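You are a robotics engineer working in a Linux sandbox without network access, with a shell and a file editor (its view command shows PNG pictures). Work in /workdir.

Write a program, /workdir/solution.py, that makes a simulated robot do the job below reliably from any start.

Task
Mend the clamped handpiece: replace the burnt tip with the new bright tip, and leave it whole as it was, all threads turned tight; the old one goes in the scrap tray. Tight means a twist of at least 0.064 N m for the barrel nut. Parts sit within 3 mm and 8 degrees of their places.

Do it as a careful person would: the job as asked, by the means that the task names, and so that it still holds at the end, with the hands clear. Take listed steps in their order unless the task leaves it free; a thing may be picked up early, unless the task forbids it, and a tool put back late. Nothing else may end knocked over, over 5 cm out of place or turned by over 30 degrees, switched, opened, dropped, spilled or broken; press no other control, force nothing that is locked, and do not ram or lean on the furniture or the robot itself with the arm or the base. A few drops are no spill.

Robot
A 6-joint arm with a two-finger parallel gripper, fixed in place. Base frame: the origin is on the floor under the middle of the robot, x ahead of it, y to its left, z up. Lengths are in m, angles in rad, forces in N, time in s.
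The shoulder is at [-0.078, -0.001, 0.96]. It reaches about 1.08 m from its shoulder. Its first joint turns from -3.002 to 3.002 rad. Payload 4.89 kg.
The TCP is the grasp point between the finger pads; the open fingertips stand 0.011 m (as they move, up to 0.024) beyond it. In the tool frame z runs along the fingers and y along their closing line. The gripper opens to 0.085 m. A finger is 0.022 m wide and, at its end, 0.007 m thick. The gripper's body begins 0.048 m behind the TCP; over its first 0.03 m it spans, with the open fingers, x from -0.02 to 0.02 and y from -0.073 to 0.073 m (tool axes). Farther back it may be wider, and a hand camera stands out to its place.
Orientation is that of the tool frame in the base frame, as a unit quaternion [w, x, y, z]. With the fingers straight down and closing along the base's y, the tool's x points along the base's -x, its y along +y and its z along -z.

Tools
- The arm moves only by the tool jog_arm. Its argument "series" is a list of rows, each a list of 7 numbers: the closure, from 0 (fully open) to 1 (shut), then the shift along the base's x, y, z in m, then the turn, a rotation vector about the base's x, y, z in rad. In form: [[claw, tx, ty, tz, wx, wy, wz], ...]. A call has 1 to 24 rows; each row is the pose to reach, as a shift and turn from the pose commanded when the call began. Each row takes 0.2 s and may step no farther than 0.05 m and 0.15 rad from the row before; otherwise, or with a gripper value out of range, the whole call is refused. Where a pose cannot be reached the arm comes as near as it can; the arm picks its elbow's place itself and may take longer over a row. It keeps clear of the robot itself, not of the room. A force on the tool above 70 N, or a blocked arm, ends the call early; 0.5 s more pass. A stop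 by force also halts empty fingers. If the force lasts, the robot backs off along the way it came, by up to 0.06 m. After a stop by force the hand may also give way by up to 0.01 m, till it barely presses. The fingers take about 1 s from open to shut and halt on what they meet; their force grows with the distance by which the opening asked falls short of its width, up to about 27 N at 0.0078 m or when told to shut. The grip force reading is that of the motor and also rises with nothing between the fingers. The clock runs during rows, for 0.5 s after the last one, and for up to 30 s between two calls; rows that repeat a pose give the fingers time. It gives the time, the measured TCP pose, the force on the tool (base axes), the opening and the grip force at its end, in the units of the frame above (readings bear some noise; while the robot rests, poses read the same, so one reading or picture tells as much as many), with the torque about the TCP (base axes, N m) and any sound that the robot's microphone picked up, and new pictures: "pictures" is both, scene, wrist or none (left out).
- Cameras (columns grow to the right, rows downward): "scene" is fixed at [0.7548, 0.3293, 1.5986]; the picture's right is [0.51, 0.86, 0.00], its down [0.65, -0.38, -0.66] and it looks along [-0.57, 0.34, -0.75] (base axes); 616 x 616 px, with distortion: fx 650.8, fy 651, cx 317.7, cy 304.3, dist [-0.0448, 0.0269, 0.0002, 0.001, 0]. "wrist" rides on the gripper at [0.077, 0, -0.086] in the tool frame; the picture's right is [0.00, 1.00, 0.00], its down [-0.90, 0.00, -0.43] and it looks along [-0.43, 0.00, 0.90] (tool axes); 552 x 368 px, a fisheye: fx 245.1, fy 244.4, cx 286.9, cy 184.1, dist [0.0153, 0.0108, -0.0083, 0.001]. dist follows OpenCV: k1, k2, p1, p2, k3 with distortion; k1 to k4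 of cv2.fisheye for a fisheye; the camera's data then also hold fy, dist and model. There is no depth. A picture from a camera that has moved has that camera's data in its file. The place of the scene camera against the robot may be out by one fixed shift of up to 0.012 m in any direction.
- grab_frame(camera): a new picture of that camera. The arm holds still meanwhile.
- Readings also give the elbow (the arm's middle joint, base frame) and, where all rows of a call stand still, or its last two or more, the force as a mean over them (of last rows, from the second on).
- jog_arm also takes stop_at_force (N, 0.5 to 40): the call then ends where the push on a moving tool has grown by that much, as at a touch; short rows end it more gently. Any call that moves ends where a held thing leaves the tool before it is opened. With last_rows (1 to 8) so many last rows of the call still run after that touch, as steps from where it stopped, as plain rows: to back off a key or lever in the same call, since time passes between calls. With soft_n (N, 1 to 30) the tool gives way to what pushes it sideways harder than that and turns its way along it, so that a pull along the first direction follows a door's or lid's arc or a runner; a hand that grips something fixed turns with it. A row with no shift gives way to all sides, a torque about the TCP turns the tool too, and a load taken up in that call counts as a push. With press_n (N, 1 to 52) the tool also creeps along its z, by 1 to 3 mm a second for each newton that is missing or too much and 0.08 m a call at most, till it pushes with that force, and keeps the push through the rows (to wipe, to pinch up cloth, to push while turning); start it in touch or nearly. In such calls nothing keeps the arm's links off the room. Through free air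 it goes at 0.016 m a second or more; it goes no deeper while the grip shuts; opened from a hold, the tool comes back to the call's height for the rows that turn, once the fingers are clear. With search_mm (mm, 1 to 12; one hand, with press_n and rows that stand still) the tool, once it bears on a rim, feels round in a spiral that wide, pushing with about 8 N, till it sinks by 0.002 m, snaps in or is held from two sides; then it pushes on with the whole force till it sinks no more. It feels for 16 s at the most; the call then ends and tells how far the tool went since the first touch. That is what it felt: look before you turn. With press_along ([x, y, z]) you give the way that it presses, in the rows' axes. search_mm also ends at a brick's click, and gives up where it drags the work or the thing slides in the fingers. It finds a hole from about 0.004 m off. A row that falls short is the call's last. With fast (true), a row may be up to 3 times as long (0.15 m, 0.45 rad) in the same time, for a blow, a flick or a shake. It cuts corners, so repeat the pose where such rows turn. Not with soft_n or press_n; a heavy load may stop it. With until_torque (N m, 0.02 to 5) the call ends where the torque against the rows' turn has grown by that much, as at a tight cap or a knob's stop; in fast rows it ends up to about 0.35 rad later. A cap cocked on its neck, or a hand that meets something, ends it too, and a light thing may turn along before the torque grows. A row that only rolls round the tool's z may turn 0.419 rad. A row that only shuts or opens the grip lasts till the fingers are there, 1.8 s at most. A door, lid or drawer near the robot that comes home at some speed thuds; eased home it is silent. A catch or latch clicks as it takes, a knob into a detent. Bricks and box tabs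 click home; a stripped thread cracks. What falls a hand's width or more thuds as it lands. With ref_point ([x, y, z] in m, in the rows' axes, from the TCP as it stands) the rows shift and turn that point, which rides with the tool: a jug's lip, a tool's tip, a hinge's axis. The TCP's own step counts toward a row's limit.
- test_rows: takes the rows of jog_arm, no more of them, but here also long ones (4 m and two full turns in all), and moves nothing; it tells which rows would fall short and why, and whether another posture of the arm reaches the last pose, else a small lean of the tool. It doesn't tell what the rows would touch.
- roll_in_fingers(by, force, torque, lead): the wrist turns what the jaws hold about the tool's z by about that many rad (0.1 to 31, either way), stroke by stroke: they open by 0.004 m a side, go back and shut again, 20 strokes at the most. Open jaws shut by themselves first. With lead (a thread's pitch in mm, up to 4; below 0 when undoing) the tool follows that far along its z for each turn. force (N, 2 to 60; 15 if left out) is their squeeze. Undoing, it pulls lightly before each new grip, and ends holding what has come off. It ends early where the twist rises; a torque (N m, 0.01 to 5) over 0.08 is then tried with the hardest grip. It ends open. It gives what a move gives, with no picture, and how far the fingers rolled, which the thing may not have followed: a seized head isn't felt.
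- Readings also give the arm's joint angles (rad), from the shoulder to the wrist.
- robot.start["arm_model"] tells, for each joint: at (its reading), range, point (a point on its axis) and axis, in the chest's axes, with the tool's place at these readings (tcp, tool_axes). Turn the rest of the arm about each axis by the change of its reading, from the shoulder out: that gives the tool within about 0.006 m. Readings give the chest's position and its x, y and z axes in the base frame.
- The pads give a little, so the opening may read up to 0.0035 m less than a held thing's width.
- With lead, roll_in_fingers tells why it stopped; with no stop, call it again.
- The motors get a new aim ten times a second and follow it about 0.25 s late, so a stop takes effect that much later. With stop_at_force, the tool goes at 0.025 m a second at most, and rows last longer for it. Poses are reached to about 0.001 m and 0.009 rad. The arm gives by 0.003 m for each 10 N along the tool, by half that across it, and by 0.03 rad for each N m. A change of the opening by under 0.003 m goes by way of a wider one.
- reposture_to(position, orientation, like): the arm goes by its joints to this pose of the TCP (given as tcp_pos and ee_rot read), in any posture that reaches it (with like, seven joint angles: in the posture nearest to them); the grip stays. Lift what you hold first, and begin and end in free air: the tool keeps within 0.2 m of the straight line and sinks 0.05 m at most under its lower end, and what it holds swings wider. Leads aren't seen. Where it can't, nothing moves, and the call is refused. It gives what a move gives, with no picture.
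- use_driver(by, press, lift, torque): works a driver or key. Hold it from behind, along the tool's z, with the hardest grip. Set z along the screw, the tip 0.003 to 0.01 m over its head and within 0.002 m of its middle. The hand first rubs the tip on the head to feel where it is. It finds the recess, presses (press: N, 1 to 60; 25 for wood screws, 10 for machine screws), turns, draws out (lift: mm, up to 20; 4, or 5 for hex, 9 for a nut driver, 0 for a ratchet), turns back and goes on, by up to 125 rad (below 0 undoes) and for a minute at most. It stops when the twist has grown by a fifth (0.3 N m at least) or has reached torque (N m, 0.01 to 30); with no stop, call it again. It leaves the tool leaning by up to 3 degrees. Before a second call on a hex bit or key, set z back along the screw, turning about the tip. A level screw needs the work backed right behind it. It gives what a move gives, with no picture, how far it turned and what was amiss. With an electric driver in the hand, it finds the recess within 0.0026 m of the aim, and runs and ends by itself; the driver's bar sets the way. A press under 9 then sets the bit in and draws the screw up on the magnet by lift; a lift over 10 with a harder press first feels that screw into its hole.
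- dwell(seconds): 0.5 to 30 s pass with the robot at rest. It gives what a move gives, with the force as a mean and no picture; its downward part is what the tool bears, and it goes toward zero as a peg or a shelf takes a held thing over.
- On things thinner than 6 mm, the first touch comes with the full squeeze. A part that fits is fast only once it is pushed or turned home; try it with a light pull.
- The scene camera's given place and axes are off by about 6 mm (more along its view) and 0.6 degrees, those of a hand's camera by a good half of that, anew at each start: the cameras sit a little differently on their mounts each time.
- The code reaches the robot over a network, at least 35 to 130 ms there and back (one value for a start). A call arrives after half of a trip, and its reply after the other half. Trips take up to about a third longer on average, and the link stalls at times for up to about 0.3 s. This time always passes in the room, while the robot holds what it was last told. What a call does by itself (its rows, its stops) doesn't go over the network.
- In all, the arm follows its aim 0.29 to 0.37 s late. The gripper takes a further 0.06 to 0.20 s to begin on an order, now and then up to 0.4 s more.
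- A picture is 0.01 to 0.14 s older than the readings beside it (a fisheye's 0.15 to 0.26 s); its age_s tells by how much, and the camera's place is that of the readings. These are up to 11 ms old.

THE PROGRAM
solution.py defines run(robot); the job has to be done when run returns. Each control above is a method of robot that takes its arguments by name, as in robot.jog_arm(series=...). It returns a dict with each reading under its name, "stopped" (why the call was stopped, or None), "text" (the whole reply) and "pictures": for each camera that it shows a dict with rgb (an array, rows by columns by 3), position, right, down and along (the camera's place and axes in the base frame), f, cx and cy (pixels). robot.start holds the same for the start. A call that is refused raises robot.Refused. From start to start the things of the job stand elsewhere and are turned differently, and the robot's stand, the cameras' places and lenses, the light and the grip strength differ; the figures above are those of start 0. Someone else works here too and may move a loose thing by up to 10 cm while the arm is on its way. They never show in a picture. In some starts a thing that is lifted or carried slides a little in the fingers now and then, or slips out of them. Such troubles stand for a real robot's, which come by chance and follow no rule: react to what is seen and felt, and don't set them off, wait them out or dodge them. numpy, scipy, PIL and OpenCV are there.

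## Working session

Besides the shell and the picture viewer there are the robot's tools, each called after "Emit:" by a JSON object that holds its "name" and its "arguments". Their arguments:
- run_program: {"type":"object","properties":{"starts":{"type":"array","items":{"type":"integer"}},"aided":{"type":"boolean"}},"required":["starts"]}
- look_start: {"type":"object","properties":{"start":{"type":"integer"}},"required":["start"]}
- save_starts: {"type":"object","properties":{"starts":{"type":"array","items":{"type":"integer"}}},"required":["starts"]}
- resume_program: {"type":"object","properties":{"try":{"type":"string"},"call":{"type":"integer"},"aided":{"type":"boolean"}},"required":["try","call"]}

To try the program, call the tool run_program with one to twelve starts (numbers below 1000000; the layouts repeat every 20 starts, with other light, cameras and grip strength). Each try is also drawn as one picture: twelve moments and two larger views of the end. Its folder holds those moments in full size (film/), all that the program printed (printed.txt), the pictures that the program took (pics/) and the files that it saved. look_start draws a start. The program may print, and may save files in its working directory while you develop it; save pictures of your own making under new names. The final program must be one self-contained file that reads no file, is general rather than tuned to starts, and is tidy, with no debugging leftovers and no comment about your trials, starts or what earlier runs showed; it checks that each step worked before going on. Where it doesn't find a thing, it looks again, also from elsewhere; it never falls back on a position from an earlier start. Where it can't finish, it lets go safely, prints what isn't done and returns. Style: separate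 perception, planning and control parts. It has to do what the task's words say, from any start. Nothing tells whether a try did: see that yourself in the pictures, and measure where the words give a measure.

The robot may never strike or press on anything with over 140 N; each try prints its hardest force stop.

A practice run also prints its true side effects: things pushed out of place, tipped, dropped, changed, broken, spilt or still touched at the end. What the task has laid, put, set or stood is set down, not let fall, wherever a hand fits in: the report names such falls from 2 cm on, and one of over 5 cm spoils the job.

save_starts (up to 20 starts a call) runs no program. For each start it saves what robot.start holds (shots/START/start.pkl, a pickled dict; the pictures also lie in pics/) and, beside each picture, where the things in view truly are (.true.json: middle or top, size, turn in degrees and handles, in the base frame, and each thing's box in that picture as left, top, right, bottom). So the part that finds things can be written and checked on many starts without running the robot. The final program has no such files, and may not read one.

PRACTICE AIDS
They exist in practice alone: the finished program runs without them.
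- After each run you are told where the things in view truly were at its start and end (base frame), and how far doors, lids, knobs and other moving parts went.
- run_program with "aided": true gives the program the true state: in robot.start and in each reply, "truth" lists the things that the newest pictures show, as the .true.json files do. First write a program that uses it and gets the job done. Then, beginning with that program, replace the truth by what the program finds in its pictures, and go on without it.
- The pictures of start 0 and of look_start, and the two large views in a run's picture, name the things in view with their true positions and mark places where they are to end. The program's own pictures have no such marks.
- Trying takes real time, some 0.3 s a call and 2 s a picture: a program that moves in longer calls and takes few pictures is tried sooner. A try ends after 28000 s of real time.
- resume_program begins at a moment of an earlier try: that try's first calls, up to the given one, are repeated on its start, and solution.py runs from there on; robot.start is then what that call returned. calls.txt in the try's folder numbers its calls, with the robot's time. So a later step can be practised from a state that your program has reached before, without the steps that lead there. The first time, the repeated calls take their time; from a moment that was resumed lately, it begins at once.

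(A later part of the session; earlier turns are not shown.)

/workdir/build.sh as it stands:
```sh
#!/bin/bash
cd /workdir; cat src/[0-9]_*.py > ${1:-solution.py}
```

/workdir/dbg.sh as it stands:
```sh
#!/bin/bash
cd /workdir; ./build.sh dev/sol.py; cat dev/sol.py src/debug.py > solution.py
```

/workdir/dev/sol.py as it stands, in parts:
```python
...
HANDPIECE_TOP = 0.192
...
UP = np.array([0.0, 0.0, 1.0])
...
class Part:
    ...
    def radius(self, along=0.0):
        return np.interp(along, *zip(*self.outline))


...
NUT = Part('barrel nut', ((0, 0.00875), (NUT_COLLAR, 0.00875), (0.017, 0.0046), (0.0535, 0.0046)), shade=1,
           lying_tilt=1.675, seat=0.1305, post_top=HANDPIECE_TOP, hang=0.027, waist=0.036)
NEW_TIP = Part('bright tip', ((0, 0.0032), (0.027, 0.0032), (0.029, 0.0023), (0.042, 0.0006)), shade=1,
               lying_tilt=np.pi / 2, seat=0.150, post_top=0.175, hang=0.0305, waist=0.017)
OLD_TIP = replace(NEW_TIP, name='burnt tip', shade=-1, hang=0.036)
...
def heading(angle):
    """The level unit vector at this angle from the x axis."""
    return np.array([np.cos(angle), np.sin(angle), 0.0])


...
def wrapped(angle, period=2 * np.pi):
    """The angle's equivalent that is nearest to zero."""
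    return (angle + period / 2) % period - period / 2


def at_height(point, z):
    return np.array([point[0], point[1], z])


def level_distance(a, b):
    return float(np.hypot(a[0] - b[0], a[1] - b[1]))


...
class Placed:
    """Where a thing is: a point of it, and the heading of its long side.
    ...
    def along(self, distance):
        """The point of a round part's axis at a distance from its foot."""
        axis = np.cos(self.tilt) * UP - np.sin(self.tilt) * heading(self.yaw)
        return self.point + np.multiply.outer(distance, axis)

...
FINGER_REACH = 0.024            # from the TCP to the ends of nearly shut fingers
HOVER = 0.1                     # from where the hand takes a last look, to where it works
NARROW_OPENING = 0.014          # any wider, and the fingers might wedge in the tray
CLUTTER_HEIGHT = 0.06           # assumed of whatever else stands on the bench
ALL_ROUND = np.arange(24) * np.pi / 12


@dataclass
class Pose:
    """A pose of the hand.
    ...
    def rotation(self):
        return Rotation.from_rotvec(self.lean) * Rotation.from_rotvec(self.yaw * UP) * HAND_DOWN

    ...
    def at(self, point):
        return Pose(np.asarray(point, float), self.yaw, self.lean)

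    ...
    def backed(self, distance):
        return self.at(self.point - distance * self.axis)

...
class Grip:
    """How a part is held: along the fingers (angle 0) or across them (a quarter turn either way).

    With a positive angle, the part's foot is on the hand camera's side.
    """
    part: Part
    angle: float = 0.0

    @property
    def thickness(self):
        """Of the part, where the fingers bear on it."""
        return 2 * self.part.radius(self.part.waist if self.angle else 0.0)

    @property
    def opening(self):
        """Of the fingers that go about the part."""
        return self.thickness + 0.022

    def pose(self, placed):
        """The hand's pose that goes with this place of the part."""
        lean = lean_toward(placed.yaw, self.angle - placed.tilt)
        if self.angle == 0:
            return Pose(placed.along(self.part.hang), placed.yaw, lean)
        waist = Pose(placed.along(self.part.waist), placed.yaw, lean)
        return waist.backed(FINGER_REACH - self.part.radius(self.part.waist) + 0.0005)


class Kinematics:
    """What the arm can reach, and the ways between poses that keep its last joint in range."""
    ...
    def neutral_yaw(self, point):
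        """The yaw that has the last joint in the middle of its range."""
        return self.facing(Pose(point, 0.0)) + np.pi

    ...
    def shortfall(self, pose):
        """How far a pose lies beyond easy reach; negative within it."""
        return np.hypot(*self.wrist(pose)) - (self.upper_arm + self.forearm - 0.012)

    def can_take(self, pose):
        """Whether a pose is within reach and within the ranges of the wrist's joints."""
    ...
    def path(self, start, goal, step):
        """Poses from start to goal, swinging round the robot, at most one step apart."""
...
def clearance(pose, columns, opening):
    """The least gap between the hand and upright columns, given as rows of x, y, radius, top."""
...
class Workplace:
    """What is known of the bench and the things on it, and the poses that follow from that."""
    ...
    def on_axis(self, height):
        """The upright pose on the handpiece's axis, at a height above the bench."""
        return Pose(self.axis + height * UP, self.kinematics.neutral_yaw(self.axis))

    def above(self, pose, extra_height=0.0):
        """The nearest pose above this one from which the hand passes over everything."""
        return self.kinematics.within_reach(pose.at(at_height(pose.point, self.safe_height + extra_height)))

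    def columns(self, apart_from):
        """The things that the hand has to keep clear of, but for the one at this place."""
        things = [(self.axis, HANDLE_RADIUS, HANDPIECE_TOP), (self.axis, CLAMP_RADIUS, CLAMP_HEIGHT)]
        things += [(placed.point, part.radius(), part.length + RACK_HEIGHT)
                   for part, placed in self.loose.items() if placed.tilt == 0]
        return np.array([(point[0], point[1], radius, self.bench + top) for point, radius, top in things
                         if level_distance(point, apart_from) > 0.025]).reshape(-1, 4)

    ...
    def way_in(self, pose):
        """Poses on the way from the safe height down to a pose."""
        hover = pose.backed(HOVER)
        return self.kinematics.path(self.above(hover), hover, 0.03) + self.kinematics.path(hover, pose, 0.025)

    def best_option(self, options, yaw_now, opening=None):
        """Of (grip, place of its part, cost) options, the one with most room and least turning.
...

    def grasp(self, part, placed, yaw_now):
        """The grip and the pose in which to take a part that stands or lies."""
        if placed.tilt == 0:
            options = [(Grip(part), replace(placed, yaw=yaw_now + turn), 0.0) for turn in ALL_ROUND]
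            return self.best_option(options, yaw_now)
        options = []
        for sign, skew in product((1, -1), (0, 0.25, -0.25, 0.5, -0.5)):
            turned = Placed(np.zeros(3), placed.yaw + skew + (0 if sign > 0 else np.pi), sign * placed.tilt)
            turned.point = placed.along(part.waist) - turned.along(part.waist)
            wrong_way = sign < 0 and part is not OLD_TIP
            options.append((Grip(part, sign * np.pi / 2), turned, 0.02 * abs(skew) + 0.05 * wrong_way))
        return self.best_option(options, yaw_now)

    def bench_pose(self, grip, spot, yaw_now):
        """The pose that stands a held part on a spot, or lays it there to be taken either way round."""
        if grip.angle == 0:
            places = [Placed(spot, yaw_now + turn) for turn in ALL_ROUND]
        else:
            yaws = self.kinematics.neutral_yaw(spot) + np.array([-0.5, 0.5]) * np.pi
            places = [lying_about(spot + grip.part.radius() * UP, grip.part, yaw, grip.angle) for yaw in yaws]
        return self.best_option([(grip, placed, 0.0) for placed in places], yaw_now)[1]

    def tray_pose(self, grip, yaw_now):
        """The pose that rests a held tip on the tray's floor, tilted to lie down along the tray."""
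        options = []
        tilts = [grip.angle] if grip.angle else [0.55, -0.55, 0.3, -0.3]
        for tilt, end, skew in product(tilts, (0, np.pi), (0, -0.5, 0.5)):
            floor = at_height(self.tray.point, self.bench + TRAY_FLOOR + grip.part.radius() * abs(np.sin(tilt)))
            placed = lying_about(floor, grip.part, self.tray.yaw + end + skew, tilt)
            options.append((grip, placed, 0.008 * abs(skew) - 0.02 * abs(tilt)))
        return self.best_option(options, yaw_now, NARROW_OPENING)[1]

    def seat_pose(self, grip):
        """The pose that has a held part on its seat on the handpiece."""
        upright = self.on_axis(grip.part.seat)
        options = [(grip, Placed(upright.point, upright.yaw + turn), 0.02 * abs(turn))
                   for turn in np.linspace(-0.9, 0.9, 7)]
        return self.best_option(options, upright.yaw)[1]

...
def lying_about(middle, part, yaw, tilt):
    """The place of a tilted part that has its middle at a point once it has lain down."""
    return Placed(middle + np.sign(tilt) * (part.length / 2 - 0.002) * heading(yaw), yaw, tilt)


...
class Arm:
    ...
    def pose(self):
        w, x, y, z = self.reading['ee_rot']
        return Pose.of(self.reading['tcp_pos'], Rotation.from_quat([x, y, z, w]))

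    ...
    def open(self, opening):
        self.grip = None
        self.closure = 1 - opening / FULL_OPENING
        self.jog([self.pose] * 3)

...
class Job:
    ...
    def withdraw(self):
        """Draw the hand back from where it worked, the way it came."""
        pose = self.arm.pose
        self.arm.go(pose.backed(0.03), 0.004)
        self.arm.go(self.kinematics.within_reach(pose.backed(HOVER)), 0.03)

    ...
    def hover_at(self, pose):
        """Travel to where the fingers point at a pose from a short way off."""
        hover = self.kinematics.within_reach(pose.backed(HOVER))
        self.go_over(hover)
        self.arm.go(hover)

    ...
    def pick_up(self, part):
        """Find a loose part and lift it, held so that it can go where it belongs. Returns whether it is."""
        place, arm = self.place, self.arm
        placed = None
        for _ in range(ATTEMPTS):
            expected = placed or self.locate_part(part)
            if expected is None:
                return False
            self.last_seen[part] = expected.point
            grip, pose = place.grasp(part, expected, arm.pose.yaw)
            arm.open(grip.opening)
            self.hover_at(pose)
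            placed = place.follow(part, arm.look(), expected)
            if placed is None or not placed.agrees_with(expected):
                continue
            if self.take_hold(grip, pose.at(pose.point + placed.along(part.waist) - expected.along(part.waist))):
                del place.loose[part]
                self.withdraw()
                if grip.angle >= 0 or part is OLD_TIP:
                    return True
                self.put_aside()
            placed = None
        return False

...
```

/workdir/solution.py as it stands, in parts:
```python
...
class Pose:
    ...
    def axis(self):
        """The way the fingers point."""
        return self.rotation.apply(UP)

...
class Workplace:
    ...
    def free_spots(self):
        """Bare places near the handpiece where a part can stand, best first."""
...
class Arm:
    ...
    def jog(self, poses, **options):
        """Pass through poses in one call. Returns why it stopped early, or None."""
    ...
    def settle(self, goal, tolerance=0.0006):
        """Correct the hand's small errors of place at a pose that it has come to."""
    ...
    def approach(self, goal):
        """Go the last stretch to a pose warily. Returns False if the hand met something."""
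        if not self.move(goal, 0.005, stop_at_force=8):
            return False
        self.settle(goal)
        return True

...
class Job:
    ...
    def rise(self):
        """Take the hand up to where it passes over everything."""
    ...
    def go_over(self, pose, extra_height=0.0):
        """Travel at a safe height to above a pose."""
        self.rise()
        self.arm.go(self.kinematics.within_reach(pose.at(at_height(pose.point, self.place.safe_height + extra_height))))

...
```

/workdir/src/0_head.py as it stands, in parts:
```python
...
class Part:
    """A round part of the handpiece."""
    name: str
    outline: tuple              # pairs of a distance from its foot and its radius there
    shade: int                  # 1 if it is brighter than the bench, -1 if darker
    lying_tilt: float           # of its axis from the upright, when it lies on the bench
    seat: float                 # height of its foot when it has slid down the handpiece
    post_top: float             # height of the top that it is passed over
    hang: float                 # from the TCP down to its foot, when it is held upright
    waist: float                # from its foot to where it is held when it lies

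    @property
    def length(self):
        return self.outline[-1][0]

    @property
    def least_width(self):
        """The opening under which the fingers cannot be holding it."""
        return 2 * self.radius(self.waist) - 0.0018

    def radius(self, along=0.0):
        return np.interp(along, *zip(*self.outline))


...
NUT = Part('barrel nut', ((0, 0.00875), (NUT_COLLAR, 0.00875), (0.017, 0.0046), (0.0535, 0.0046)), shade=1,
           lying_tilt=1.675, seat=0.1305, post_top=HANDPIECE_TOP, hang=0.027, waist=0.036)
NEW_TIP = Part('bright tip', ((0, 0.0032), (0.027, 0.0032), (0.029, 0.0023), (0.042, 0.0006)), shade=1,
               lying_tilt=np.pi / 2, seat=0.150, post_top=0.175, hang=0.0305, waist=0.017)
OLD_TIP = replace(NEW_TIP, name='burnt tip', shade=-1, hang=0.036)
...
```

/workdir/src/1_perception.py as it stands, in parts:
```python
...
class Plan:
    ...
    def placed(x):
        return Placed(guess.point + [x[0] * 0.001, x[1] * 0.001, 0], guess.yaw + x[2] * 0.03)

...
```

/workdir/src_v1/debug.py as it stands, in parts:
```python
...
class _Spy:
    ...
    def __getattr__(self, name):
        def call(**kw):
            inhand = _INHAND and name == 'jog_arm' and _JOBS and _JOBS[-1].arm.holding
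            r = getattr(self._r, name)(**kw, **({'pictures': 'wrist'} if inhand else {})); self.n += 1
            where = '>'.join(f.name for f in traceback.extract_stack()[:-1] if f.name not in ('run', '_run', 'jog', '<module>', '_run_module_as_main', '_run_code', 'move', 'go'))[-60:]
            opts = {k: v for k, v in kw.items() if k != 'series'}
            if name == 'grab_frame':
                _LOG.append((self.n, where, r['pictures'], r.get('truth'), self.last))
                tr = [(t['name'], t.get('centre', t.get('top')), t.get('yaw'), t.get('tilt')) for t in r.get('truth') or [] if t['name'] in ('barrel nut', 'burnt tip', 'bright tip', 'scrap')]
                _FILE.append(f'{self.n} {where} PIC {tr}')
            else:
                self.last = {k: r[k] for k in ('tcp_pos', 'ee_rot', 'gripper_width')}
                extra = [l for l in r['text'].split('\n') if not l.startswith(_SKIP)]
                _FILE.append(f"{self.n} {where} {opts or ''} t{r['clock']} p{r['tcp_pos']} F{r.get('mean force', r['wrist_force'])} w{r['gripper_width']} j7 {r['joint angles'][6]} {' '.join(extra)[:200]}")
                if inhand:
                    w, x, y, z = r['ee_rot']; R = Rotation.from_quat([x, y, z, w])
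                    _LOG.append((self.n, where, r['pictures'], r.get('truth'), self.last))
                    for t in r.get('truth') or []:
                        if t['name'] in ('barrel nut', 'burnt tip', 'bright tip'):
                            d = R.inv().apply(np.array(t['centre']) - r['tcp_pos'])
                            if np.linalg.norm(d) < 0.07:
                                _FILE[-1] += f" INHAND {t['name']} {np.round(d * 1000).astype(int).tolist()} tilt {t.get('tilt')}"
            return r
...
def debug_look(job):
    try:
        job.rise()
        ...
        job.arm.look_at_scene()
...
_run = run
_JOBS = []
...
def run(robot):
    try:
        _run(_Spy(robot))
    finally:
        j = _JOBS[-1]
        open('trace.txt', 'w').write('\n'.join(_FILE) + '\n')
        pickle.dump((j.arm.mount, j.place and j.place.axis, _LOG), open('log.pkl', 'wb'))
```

```bash
cd /workdir && cat > dev/t_plan.py <<'EOF'
import sys,pickle,json,time,numpy as np
sys.path.insert(0,'dev')
from sol import *
np.set_printoptions(precision=3,suppress=True,linewidth=200)
rng=np.random.default_rng(0)
for s in range(20,40):
    st=pickle.load(open(f'shots/{s}/start.pkl','rb'))
    T={t['name']:t for t in json.load(open(f'shots/{s}/pics/000_scene.true.json'))['things']}
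    K=Kinematics(st); axis=at_height(T['barrel nut']['centre'],0.76)
    W=Workplace.__new__(Workplace); W.kinematics=K; W.bench=0.76; W.axis=axis
    W.safe_height=W.bench + HANDPIECE_TOP + NUT.length + FINGER_REACH + 0.008
    W.tray=Placed(at_height(T['scrap']['top'],0.777),np.radians(T['scrap']['yaw']+90)); W.rack=None
    tip=Placed(at_height(T['bright tip']['centre'],0.769)); W.loose={NEW_TIP:tip}
    W.clutter=lambda: np.zeros((0,4))
    n=K.neutral_yaw(axis); out=[f"{s} r{level_distance(axis,K.base):.2f} short {K.shortfall(W.on_axis(W.safe_height-0.76))*1000:.0f}"]
    def room(p,op,at): return min(clearance(q,W.columns(at),op) for q in W.way_in(p))*1000
    t0=time.time()
    try:
        g,p=W.grasp(NEW_TIP,tip,n); out.append(f"tip turn {wrapped(p.yaw-n):.1f} room {room(p,g.opening,tip.point):.0f}")
    except Unfinished: out.append('TIP FAIL')
    for g in (Grip(OLD_TIP),Grip(OLD_TIP,np.pi/2),Grip(OLD_TIP,-np.pi/2)):
        try:
            p=W.tray_pose(g,n); out.append(f"tray lean {np.linalg.norm(p.lean):.2f} skew {wrapped(p.yaw-W.tray.yaw,np.pi):.1f} room {room(p,0.014,W.tray.point):.0f} hs {K.shortfall(p.backed(HOVER))*1000:.0f}")
        except Unfinished: out.append('TRAY FAIL')
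    for g in (Grip(NUT),Grip(NUT,np.pi/2),Grip(NEW_TIP,np.pi/2)):
        try:
            p=W.seat_pose(g); out.append(f"seat turn {wrapped(p.yaw-n):.1f}")
        except Unfinished: out.append('SEAT FAIL')
    t1=time.time()-t0
    res={'ok':0,'rev':0,'fail':0}
    for k in range(30):
        d=rng.uniform(0.05,0.2); pt=axis+d*heading(rng.uniform(0,7))
        part=(NUT,NEW_TIP)[k%2]; W.loose={}
        pl=Placed(at_height(pt,0.76+part.radius()),rng.uniform(0,7),part.lying_tilt)
        if min(level_distance(pl.along(a),axis) for a in (0,0.02,0.04))<0.045: continue
        try:
            g,p=W.grasp(part,pl,n); res['ok' if g.angle>0 else 'rev']+=1
        except Unfinished: res['fail']+=1
    print(' | '.join(out),f'{t1:.1f}s',res)
EOF
python dev/t_plan.py
```

```text
20 r0.76 short -79 | tip turn -1.6 room 10 | tray lean 0.30 skew 0.0 room 58 hs -2 | tray lean 0.00 skew 0.0 room 46 hs -94 | tray lean 0.00 skew 0.0 room 49 hs -91 | seat turn 0.0 | seat turn 0.0 | seat turn 0.0 0.4s {'ok': 20, 'rev': 2, 'fail': 5}
21 r0.54 short -271 | tip turn 0.3 room 12 | tray lean 0.55 skew 0.0 room 35 hs -478 | tray lean 0.00 skew 0.0 room 31 hs -332 | tray lean 0.00 skew 0.0 room 29 hs -329 | seat turn 0.0 | SEAT FAIL | SEAT FAIL 0.3s {'ok': 23, 'rev': 1, 'fail': 3}
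22 r0.69 short -149 | tip turn 0.0 room 47 | tray lean 0.55 skew -0.5 room 29 hs 0 | tray lean 0.00 skew -0.5 room 10 hs -129 | tray lean 0.00 skew -0.5 room 6 hs -129 | seat turn 0.0 | seat turn 0.0 | seat turn 0.0 0.3s {'ok': 24, 'rev': 2, 'fail': 3}
23 r0.64 short -186 | tip turn 0.0 room 64 | tray lean 0.55 skew 0.5 room 26 hs -156 | tray lean 0.00 skew 0.5 room 13 hs -198 | tray lean 0.00 skew 0.5 room 13 hs -197 | seat turn 0.0 | seat turn -0.3 | seat turn -0.3 0.3s {'ok': 25, 'rev': 1, 'fail': 3}
24 r0.66 short -174 | tip turn 0.0 room 31 | tray lean 0.55 skew 0.5 room 21 hs -85 | tray lean 0.00 skew 0.5 room 8 hs -168 | tray lean 0.00 skew 0.5 room 9 hs -168 | seat turn 0.0 | seat turn -0.3 | seat turn -0.3 0.4s {'ok': 24, 'rev': 0, 'fail': 3}
25 r0.61 short -217 | tip turn 0.0 room 51 | tray lean 0.55 skew 0.0 room 25 hs -36 | tray lean 0.00 skew -0.5 room 15 hs -219 | tray lean 0.00 skew -0.5 room 15 hs -215 | seat turn 0.0 | seat turn -0.6 | SEAT FAIL 0.3s {'ok': 26, 'rev': 1, 'fail': 2}
26 r0.56 short -255 | tip turn 1.6 room 21 | tray lean 0.55 skew -0.5 room 27 hs -117 | tray lean 0.00 skew -0.5 room 7 hs -235 | tray lean 0.00 skew -0.5 room 7 hs -235 | seat turn 0.0 | SEAT FAIL | SEAT FAIL 0.3s {'ok': 22, 'rev': 1, 'fail': 4}
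27 r0.64 short -187 | tip turn 0.0 room 42 | tray lean 0.55 skew 0.0 room 18 hs -13 | tray lean 0.00 skew -0.5 room 14 hs -179 | tray lean 0.00 skew -0.5 room 18 hs -175 | seat turn 0.0 | seat turn -0.3 | seat turn -0.3 0.5s {'ok': 25, 'rev': 0, 'fail': 4}
28 r0.61 short -216 | tip turn 0.0 room 55 | tray lean 0.55 skew 0.0 room 37 hs -367 | tray lean 0.00 skew 0.5 room 36 hs -240 | tray lean 0.00 skew 0.5 room 33 hs -239 | seat turn 0.0 | SEAT FAIL | SEAT FAIL 0.3s {'ok': 23, 'rev': 1, 'fail': 4}
29 r0.69 short -148 | tip turn 0.5 room 15 | tray lean 0.55 skew 0.0 room 27 hs -182 | tray lean 0.00 skew 0.0 room 6 hs -184 | tray lean 0.00 skew 0.0 room 3 hs -184 | seat turn 0.0 | seat turn 0.0 | seat turn 0.0 0.3s {'ok': 23, 'rev': 0, 'fail': 5}
30 r0.69 short -148 | tip turn -0.3 room 14 | tray lean 0.55 skew 0.0 room 35 hs -375 | tray lean 0.00 skew 0.0 room 35 hs -191 | tray lean 0.00 skew 0.0 room 33 hs -187 | seat turn 0.0 | seat turn 0.0 | seat turn 0.0 0.2s {'ok': 24, 'rev': 0, 'fail': 4}
31 r0.53 short -284 | tip turn 0.0 room 26 | tray lean 0.55 skew 0.0 room 37 hs -123 | tray lean 0.00 skew 0.0 room 19 hs -269 | tray lean 0.00 skew 0.0 room 16 hs -272 | seat turn 0.0 | SEAT FAIL | SEAT FAIL 0.2s {'ok': 24, 'rev': 1, 'fail': 5}
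32 r0.72 short -121 | tip turn 0.8 room 34 | tray lean 0.55 skew 0.0 room 23 hs -35 | tray lean 0.00 skew 0.5 room 20 hs -83 | tray lean 0.00 skew 0.5 room 20 hs -83 | seat turn 0.0 | seat turn 0.0 | seat turn 0.0 0.3s {'ok': 24, 'rev': 1, 'fail': 4}
33 r0.75 short -92 | tip turn 0.3 room 29 | tray lean 0.55 skew 0.0 room 54 hs -106 | tray lean 0.00 skew 0.0 room 30 hs -85 | tray lean 0.00 skew 0.0 room 26 hs -84 | seat turn 0.0 | seat turn 0.0 | seat turn 0.0 0.3s {'ok': 24, 'rev': 2, 'fail': 4}
34 r0.62 short -205 | tip turn -0.3 room 29 | tray lean 0.55 skew 0.0 room 34 hs -12 | tray lean 0.00 skew -0.5 room 15 hs -187 | tray lean 0.00 skew -0.5 room 15 hs -187 | seat turn 0.0 | seat turn -0.3 | seat turn -0.3 0.4s {'ok': 23, 'rev': 1, 'fail': 5}
35 r0.76 short -79 | tip turn 0.3 room 19 | tray lean 0.55 skew -0.5 room 74 hs -10 | tray lean 0.00 skew 0.0 room 42 hs -114 | tray lean 0.00 skew 0.0 room 45 hs -111 | seat turn 0.0 | seat turn 0.0 | seat turn 0.0 0.6s {'ok': 19, 'rev': 2, 'fail': 8}
36 r0.64 short -191 | tip turn 0.0 room 30 | tray lean 0.55 skew 0.0 room 68 hs -75 | tray lean 0.00 skew 0.0 room 29 hs -221 | tray lean 0.00 skew 0.0 room 31 hs -218 | seat turn 0.0 | seat turn -0.3 | seat turn -0.3 0.4s {'ok': 24, 'rev': 1, 'fail': 4}
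37 r0.75 short -92 | tip turn 0.0 room 27 | tray lean 0.30 skew 0.0 room 15 hs 18 | tray lean 0.00 skew 0.0 room 4 hs -82 | tray lean 0.00 skew 0.0 room 6 hs -78 | seat turn 0.0 | seat turn 0.0 | seat turn 0.0 0.4s {'ok': 23, 'rev': 3, 'fail': 4}
38 r0.78 short -65 | tip turn 0.0 room 29 | tray lean 0.55 skew 0.0 room 33 hs -376 | tray lean 0.00 skew 0.0 room 18 hs -192 | tray lean 0.00 skew 0.0 room 15 hs -188 | seat turn 0.0 | seat turn 0.0 | seat turn 0.0 0.3s {'ok': 21, 'rev': 1, 'fail': 6}
39 r0.70 short -135 | tip turn 0.3 room 32 | tray lean 0.55 skew 0.0 room 46 hs -112 | tray lean 0.00 skew 0.0 room 30 hs -182 | tray lean 0.00 skew 0.0 room 26 hs -183 | seat turn 0.0 | seat turn 0.0 | seat turn 0.0 0.4s {'ok': 25, 'rev': 0, 'fail': 3}
```

```bash
cd /workdir && cat > /tmp/t.py <<'EOF'
import sys,pickle,json,time,numpy as np
sys.path.insert(0,'dev')
from sol import *
np.set_printoptions(precision=3,suppress=True,linewidth=200)
st=pickle.load(open(f'shots/21/start.pkl','rb')); m=st['arm_model']
for k in m: print(k,np.array(m[k]).tolist())
for s in (21,26,28,31,25,23,20):
    st=pickle.load(open(f'shots/{s}/start.pkl','rb'))
    T={t['name']:t for t in json.load(open(f'shots/{s}/pics/000_scene.true.json'))['things']}
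    K=Kinematics(st); axis=at_height(T['barrel nut']['centre'],0.76); n=K.neutral_yaw(axis)
    out=[]
    for turn in (0,0.3,-0.3,0.6,-0.6,0.9,-0.9,1.2,-1.2,1.57,-1.57):
        ok=[a for a in np.arange(0.5,1.6,0.05) if K.can_take(Grip(NEW_TIP,a).pose(Placed(axis+0.15*UP,n+turn))) and K.can_take(Grip(NEW_TIP,a).pose(Placed(axis+0.15*UP,n+turn)).backed(0.05))]
        out.append(f"{turn}:{max(ok) if ok else 0:.2f}")
    print(s,K.base,' '.join(out))
EOF
python /tmp/t.py
```

```text
at [0.75154, -0.14155, 0.0, 1.47637, 1.33605, 1.57132, 0.75102]
range [[-2.96706, 2.96706], [-1.65806, 1.95477], [0.0, 0.0], [0.03491, 2.86234], [-1.15192, 4.76475], [-2.96706, 2.96706], [-3.05433, 3.05433]]
point [[0.06, 0.0, 0.0], [-0.0342, 0.1008, 0.0], [-0.0342, 0.1008, 0.0], [0.0114, -0.0358, 0.4207], [0.2899, 0.2244, 0.5124], [0.2032, 0.3172, 0.5124], [0.2764, 0.3855, 0.4125]]
axis [[0.0, 0.0, 1.0], [-0.6827, 0.7307, 0.0], [0.0, 0.0, 0.0], [-0.6827, 0.7307, 0.0], [0.6827, -0.7307, 0.0], [-0.7307, -0.6827, -0.0012], [0.0012, 0.0005, -1.0]]
slides [False, False, False, False, False, False, False]
tcp [0.2766, 0.3856, 0.2705]
tool_axes [[-1.0, -0.0004, -0.0012], [-0.0004, 1.0, 0.0005], [0.0012, 0.0005, -1.0]]
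21 [ 0.06 -0.    0.96] 0:1.30 0.3:1.30 -0.3:1.45 0.6:1.20 -0.6:1.30 0.9:1.05 -0.9:1.05 1.2:1.05 -1.2:1.00 1.57:1.30 -1.57:1.25
26 [0.06 0.   0.96] 0:1.35 0.3:1.35 -0.3:1.45 0.6:1.20 -0.6:1.35 0.9:1.05 -0.9:1.05 1.2:1.05 -1.2:1.00 1.57:1.30 -1.57:1.20
28 [0.06 0.   0.96] 0:1.40 0.3:1.40 -0.3:1.55 0.6:1.30 -0.6:1.50 0.9:1.05 -0.9:1.05 1.2:1.00 -1.2:1.00 1.57:1.20 -1.57:1.15
31 [ 0.06 -0.    0.96] 0:1.30 0.3:1.30 -0.3:1.45 0.6:1.15 -0.6:1.25 0.9:1.00 -0.9:1.05 1.2:1.05 -1.2:1.05 1.57:1.30 -1.57:1.25
25 [0.06 0.   0.96] 0:1.40 0.3:1.40 -0.3:1.55 0.6:1.30 -0.6:1.50 0.9:1.05 -0.9:1.05 1.2:1.00 -1.2:1.00 1.57:1.20 -1.57:1.15
23 [0.06 0.   0.96] 0:1.50 0.3:1.45 -0.3:1.55 0.6:1.40 -0.6:1.55 0.9:1.05 -0.9:1.10 1.2:1.00 -1.2:1.00 1.57:1.20 -1.57:1.15
20 [0.06 0.   0.96] 0:1.55 0.3:1.55 -0.3:1.55 0.6:1.55 -0.6:1.55 0.9:1.10 -0.9:1.10 1.2:1.00 -1.2:1.00 1.57:1.10 -1.57:1.10
```

```bash
cd /workdir && cat > dev/sub.py <<'EOF'
H='/workdir/src/0_head.py'; P='/workdir/src/1_perception.py'; L='/workdir/src/2_planning.py'; C='/workdir/src/3_control.py'; J='/workdir/src/4_job.py'
def sub(path, old, new, count=1):
    s=open(path).read(); assert s.count(old)>=1, (path, old)
    open(path,'w').write(s.replace(old,new) if count==0 else s.replace(old,new,count))
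def between(path, start, end, new):
    s=open(path).read(); i=s.index(start); j=s.index(end,i)
    open(path,'w').write(s[:i]+new+s[j:])
EOF
python - <<'EOF'
import sys; sys.path.insert(0,'/workdir/dev')
from sub import *
sub(H,"waist: float                # from its foot to where it is held when it lies","waist: float                # from its foot to where the fingers' corners take it when it lies")
sub(H,"waist=0.036","waist=0.044"); sub(H,"waist=0.017","waist=0.022")
sub(L,"HOVER = 0.1 ","FINGER_WIDTH = 0.022\nHOVER = 0.1 ")
sub(L,'''    """How a part is held: along the fingers (angle 0) or across them (a quarter turn either way).
''','''    """How a part is held: along the fingers (angle 0), or across their ends at an angle.
''')
sub(L,'''        waist = Pose(placed.along(self.part.waist), placed.yaw, lean)
        return waist.backed(FINGER_REACH - self.part.radius(self.part.waist) + 0.0005)
''','''        corner = np.array([-np.sign(self.angle) * FINGER_WIDTH / 2, 0, FINGER_REACH])
        to_axis = np.sign(self.angle) * np.array([np.cos(self.angle), 0, -np.sin(self.angle)])
        waist = Pose(placed.along(self.part.waist), placed.yaw, lean)
        return waist.at(waist.point - waist.rotation.apply(corner + (self.thickness / 2 - 0.0005) * to_axis))
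''')
between(L,"    def grasp(self","    def bench_pose",'''    def grasp(self, part, placed, yaw_now):
        """The grip and the pose in which to take a part that stands or lies."""
        if placed.tilt == 0:
            options = [(Grip(part), replace(placed, yaw=yaw_now + turn), 0.0) for turn in ALL_ROUND]
            return self.best_option(options, yaw_now)
        options = []
        for angle, sign in product(CROSS_ANGLES, (1, -1)):
            grip = Grip(part, sign * angle)
            cost = 0.03 * (np.pi / 2 - angle) + 0.05 * (not self.suits(grip))
            for skew in (0, 0.25, -0.25, 0.5, -0.5):
                turned = Placed(np.zeros(3), placed.yaw + skew + (0 if sign > 0 else np.pi), sign * placed.tilt)
                turned.point = placed.along(part.waist) - turned.along(part.waist)
                options.append((grip, turned, cost + 0.02 * abs(skew)))
        return self.best_option(options, yaw_now)

    def suits(self, grip):
        """Whether a part in this grip can be brought to where it belongs."""
        try:
            return grip.part is OLD_TIP or (grip.angle >= 0 and self.seat_pose(grip) is not None)
        except Unfinished:
            return False

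''')
sub(L,"ALL_ROUND = np.arange(24) * np.pi / 12\n","ALL_ROUND = np.arange(24) * np.pi / 12\nCROSS_ANGLES = (np.pi / 2, 1.2, 0.95)   # between the fingers and a part that is taken up lying\n")
sub(J,"if grip.angle >= 0 or part is OLD_TIP:","if place.suits(grip):")
sub(L,'''            places = [lying_about(spot + grip.part.radius() * UP, grip.part, yaw, grip.angle) for yaw in yaws]''','''            tilt = np.sign(grip.angle) * grip.part.lying_tilt
            places = [lying_about(spot + grip.part.radius() * UP, grip.part, yaw, tilt) for yaw in yaws]''')
sub(L,"tilts = [grip.angle] if grip.angle else","tilts = [np.sign(grip.angle) * np.pi / 2] if grip.angle else")
EOF
./build.sh dev/sol.py; python - <<'EOF'
s=open('/workdir/dev/t_plan.py').read()
s=s.replace("for g in (Grip(OLD_TIP),Grip(OLD_TIP,np.pi/2),Grip(OLD_TIP,-np.pi/2))","for g in (Grip(OLD_TIP),Grip(OLD_TIP,1.2),Grip(OLD_TIP,-.95))").replace("for g in (Grip(NUT),Grip(NUT,np.pi/2),Grip(NEW_TIP,np.pi/2))","for g in (Grip(NUT,1.2),Grip(NEW_TIP,1.2))")
s=s.replace("res={'ok':0,'rev':0,'fail':0}","res={'ok':[],'rev':0,'fail':[]}").replace("res['ok' if g.angle>0 else 'rev']+=1","res['rev']+=not W.suits(g); res['ok'].append(g.angle)").replace("res['fail']+=1","res['fail'].append(round(level_distance(pl.along(part.waist),axis),3))").replace("f'{t1:.1f}s',res)","f'{t1:.1f}s',[sum(np.isclose(res['ok'],a)) for a in CROSS_ANGLES],res['rev'],res['fail'])")
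open('/workdir/dev/t_plan.py','w').write(s)
EOF
time python dev/t_plan.py | sed 's/np.int64//g'
```

```text
20 r0.76 short -79 | tip turn -1.6 room 10 | tray lean 0.30 skew 0.0 room 58 hs -2 | tray lean 0.37 skew -0.5 room 58 hs -15 | tray lean 0.62 skew 0.5 room 8 hs -303 | seat turn 0.0 | seat turn 0.0 0.4s [(19), (1), (1)] 3 [0.177, 0.204, 0.2]
21 r0.54 short -271 | tip turn 0.3 room 12 | tray lean 0.55 skew 0.0 room 35 hs -478 | tray lean 0.37 skew 0.0 room 35 hs -435 | tray lean 0.62 skew 0.0 room 31 hs -501 | seat turn 0.0 | seat turn 0.0 0.4s [(2), (22), (0)] 2 [0.054, 0.049, 0.069]
22 r0.69 short -149 | tip turn 0.0 room 47 | tray lean 0.55 skew -0.5 room 29 hs 0 | tray lean 0.37 skew -0.5 room 19 hs -42 | tray lean 0.62 skew -0.5 room 36 hs 22 | seat turn 0.0 | seat turn 0.0 0.5s [(23), (2), (3)] 1 []
23 r0.64 short -186 | tip turn 0.0 room 64 | tray lean 0.55 skew 0.5 room 26 hs -156 | tray lean 0.37 skew 0.5 room 21 hs -173 | tray lean 0.62 skew 0.0 room 23 hs -260 | seat turn 0.0 | seat turn 0.0 0.4s [(23), (3), (0)] 1 [0.051, 0.059]
24 r0.66 short -174 | tip turn 0.0 room 31 | tray lean 0.55 skew 0.5 room 21 hs -85 | tray lean 0.37 skew 0.5 room 19 hs -114 | tray lean 0.62 skew 0.5 room 28 hs -70 | seat turn 0.0 | seat turn 0.0 0.4s [(24), (1), (0)] 0 [0.06, 0.066]
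25 r0.61 short -217 | tip turn 0.0 room 51 | tray lean 0.55 skew 0.0 room 25 hs -36 | tray lean 0.37 skew -0.5 room 29 hs -85 | tray lean 0.62 skew 0.5 room 4 hs -350 | seat turn 0.0 | seat turn 0.0 0.4s [(12), (12), (4)] 3 [0.065]
26 r0.56 short -255 | tip turn 1.6 room 21 | tray lean 0.55 skew -0.5 room 27 hs -117 | tray lean 0.37 skew -0.5 room 24 hs -155 | tray lean 0.62 skew -0.5 room 35 hs -97 | seat turn 0.0 | seat turn 0.0 0.5s [(2), (21), (2)] 2 [0.061, 0.057]
27 r0.64 short -187 | tip turn 0.0 room 42 | tray lean 0.55 skew 0.0 room 18 hs -13 | tray lean 0.37 skew -0.5 room 27 hs -45 | tray lean 0.62 skew 0.0 room 26 hs 13 | seat turn 0.0 | seat turn 0.0 0.6s [(20), (4), (1)] 0 [0.048, 0.075, 0.068, 0.074]
28 r0.61 short -216 | tip turn 0.0 room 55 | tray lean 0.55 skew 0.0 room 37 hs -367 | tray lean 0.37 skew 0.0 room 30 hs -330 | tray lean 0.62 skew 0.0 room 36 hs -386 | seat turn 0.0 | seat turn 0.0 0.6s [(2), (20), (2)] 3 [0.056, 0.044, 0.06]
29 r0.69 short -148 | tip turn 0.5 room 15 | tray lean 0.55 skew 0.0 room 27 hs -182 | tray lean 0.37 skew 0.0 room 15 hs -187 | tray lean 0.62 skew 0.0 room 32 hs -179 | seat turn 0.0 | seat turn 0.0 0.5s [(22), (1), (2)] 0 [0.064, 0.215, 0.056]
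30 r0.69 short -148 | tip turn -0.3 room 14 | tray lean 0.55 skew 0.0 room 35 hs -375 | tray lean 0.37 skew 0.0 room 27 hs -56 | tray lean 0.62 skew 0.0 room 34 hs -405 | seat turn 0.0 | seat turn 0.0 0.7s [(22), (3), (1)] 0 [0.055, 0.064]
31 r0.53 short -284 | tip turn 0.0 room 26 | tray lean 0.55 skew 0.0 room 37 hs -123 | tray lean 0.37 skew 0.0 room 28 hs -170 | tray lean 0.62 skew 0.0 room 44 hs -100 | seat turn 0.0 | seat turn 0.0 0.6s [(1), (21), (4)] 3 [0.049, 0.055]
32 r0.72 short -121 | tip turn 0.8 room 34 | tray lean 0.55 skew 0.0 room 23 hs -35 | tray lean 0.37 skew 0.5 room 36 hs 5 | tray lean 0.62 skew 0.0 room 30 hs -25 | seat turn 0.0 | seat turn 0.0 0.5s [(23), (2), (1)] 2 [0.062]
33 r0.75 short -92 | tip turn 0.3 room 29 | tray lean 0.55 skew 0.0 room 54 hs -106 | tray lean 0.37 skew 0.0 room 51 hs -103 | tray lean 0.62 skew 0.0 room 54 hs -107 | seat turn 0.0 | seat turn 0.0 0.4s [(21), (3), (3)] 1 [0.05, 0.058]
34 r0.62 short -205 | tip turn -0.3 room 29 | tray lean 0.55 skew 0.0 room 34 hs -12 | tray lean 0.37 skew -0.5 room 26 hs -106 | tray lean 0.62 skew -0.5 room 26 hs -46 | seat turn 0.0 | seat turn 0.0 0.2s [(21), (2), (3)] 0 [0.054, 0.049, 0.044]
35 r0.76 short -79 | tip turn 0.3 room 19 | tray lean 0.55 skew -0.5 room 74 hs -10 | tray lean 0.37 skew 0.0 room 67 hs 1 | tray lean 0.62 skew -0.5 room 82 hs 8 | seat turn 0.0 | seat turn 0.0 0.3s [(17), (4), (3)] 0 [0.055, 0.068, 0.208, 0.237, 0.204]
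36 r0.64 short -191 | tip turn 0.0 room 30 | tray lean 0.55 skew 0.0 room 68 hs -75 | tray lean 0.37 skew 0.0 room 63 hs -121 | tray lean 0.62 skew 0.0 room 76 hs -52 | seat turn 0.0 | seat turn 0.0 0.3s [(21), (4), (2)] 0 [0.058, 0.053]
37 r0.75 short -92 | tip turn 0.0 room 27 | tray lean 0.30 skew 0.0 room 15 hs 18 | TRAY FAIL | TRAY FAIL | seat turn 0.0 | seat turn 0.0 0.3s [(20), (5), (1)] 1 [0.054, 0.058, 0.212]
38 r0.78 short -65 | tip turn 0.0 room 29 | tray lean 0.55 skew 0.0 room 33 hs -376 | tray lean 0.37 skew 0.5 room 17 hs -306 | tray lean 0.62 skew 0.0 room 40 hs -406 | seat turn 0.0 | seat turn 0.0 0.5s [(19), (1), (2)] 1 [0.072, 0.129, 0.233, 0.049, 0.2]
39 r0.70 short -135 | tip turn 0.3 room 32 | tray lean 0.55 skew 0.0 room 46 hs -112 | tray lean 0.37 skew 0.0 room 32 hs -138 | tray lean 0.62 skew 0.0 room 52 hs -99 | seat turn 0.0 | seat turn 0.0 0.6s [(21), (3), (2)] 0 [0.067, 0.062]/workdir/dev/sol.py:708: RuntimeWarning: invalid value encountered in arccos
  bend = np.arccos((span ** 2 + self.forearm ** 2 - self.upper_arm ** 2) / (2 * span * self.forearm))

real	2m59.041s
user	2m58.637s
sys	0m0.167s
```

```bash
cd /workdir && python - <<'EOF'
import sys; sys.path.insert(0,'/workdir/dev')
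from sub import *
sub(L,"tilts = [np.sign(grip.angle) * np.pi / 2] if grip.angle else","tilts = [np.sign(grip.angle) * np.pi / 2, grip.angle] if grip.angle else")
sub(L,'''        bend = np.arccos((span ** 2 + self.forearm ** 2 - self.upper_arm ** 2) / (2 * span * self.forearm))
''','''        cosine = (span ** 2 + self.forearm ** 2 - self.upper_arm ** 2) / (2 * span * self.forearm)
        bend = np.arccos(np.clip(cosine, -1, 1))
''')
D='/workdir/src/debug.py'
sub(D,"_JOBS[-1].arm.holding","_JOBS[-1].arm.grip")
sub(D,"f.name not in ('run', '_run', 'jog', '<module>', '_run_module_as_main', '_run_code', 'move', 'go'))[-60:]","f.name not in ('run', '_run', 'jog', '<module>', '_run_module_as_main', '_run_code', 'move', 'go', 'hooked'))[-70:]")
sub(D,"        _run(_Spy(robot))\n","        _run(_Spy(robot))\n        if _JOBS[-1].undone: debug_look(_JOBS[-1])\n")
EOF
cat > dev/inject.py <<'EOF'

# ---- practice drops (development only) ----
def _drop(job, how, rng):
    arm, place = job.arm, job.place
    grip = arm.grip
    if how == 'lying':
        for _ in range(200):
            spots = place.free_spots()
            spot = spots[rng.integers(len(spots))]
            pose = grip.pose(Placed(spot + 0.012 * UP, rng.uniform(0, 7), 0.8 * rng.choice([-1, 1])))
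            if (job.kinematics.can_take(pose) and job.kinematics.can_take(pose.backed(HOVER))
                    and min(clearance(q, place.columns(spot), 0.04) for q in place.way_in(pose)) > 0.02):
                break
        job.hover_at(pose); arm.approach(pose)
    elif how == 'axis':
        job.go_over(place.on_axis(0)); arm.settle(place.above(place.on_axis(0)))
    else:
        target = place.tray.point if grip.part is OLD_TIP else place.rack.point if grip.part is NEW_TIP else place.free_spots()[0]
        share = rng.uniform(0.3, 1.0) if grip.part is not OLD_TIP else rng.uniform(0.3, 0.6)
        job.go_over(Pose(place.axis + share * (target - place.axis), arm.pose.yaw))
    print('INJECT', grip.part.name, how, np.round(arm.pose.point - place.axis, 3), 'after call', job.arm.robot.n)
    arm.open(0.03)
    if how == 'lying':
        job.withdraw(); job.rise()
    arm.closure = 1.0; arm.jog([arm.pose] * 3); arm.grip = grip
def _hook(name, plan):
    original = getattr(Job, name)
    def hooked(self, *args):
        how = plan.pop(self.arm.grip.part.name, None)
        if how:
            rng = np.random.default_rng(int(abs(self.place.axis[0]) * 1e6) + len(plan))
            _drop(self, how if isinstance(how, str) else how[rng.integers(len(how))], rng)
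        return original(self, *args)
    setattr(Job, name, hooked)
EOF
cat > inj.sh <<'EOF'
#!/bin/bash
cd /workdir; ./dbg.sh; cat dev/inject.py >> solution.py; echo "$1" >> solution.py; python -m py_compile solution.py
EOF
chmod +x inj.sh; ./dbg.sh; python -m py_compile solution.py
```

```text
(no output)
```

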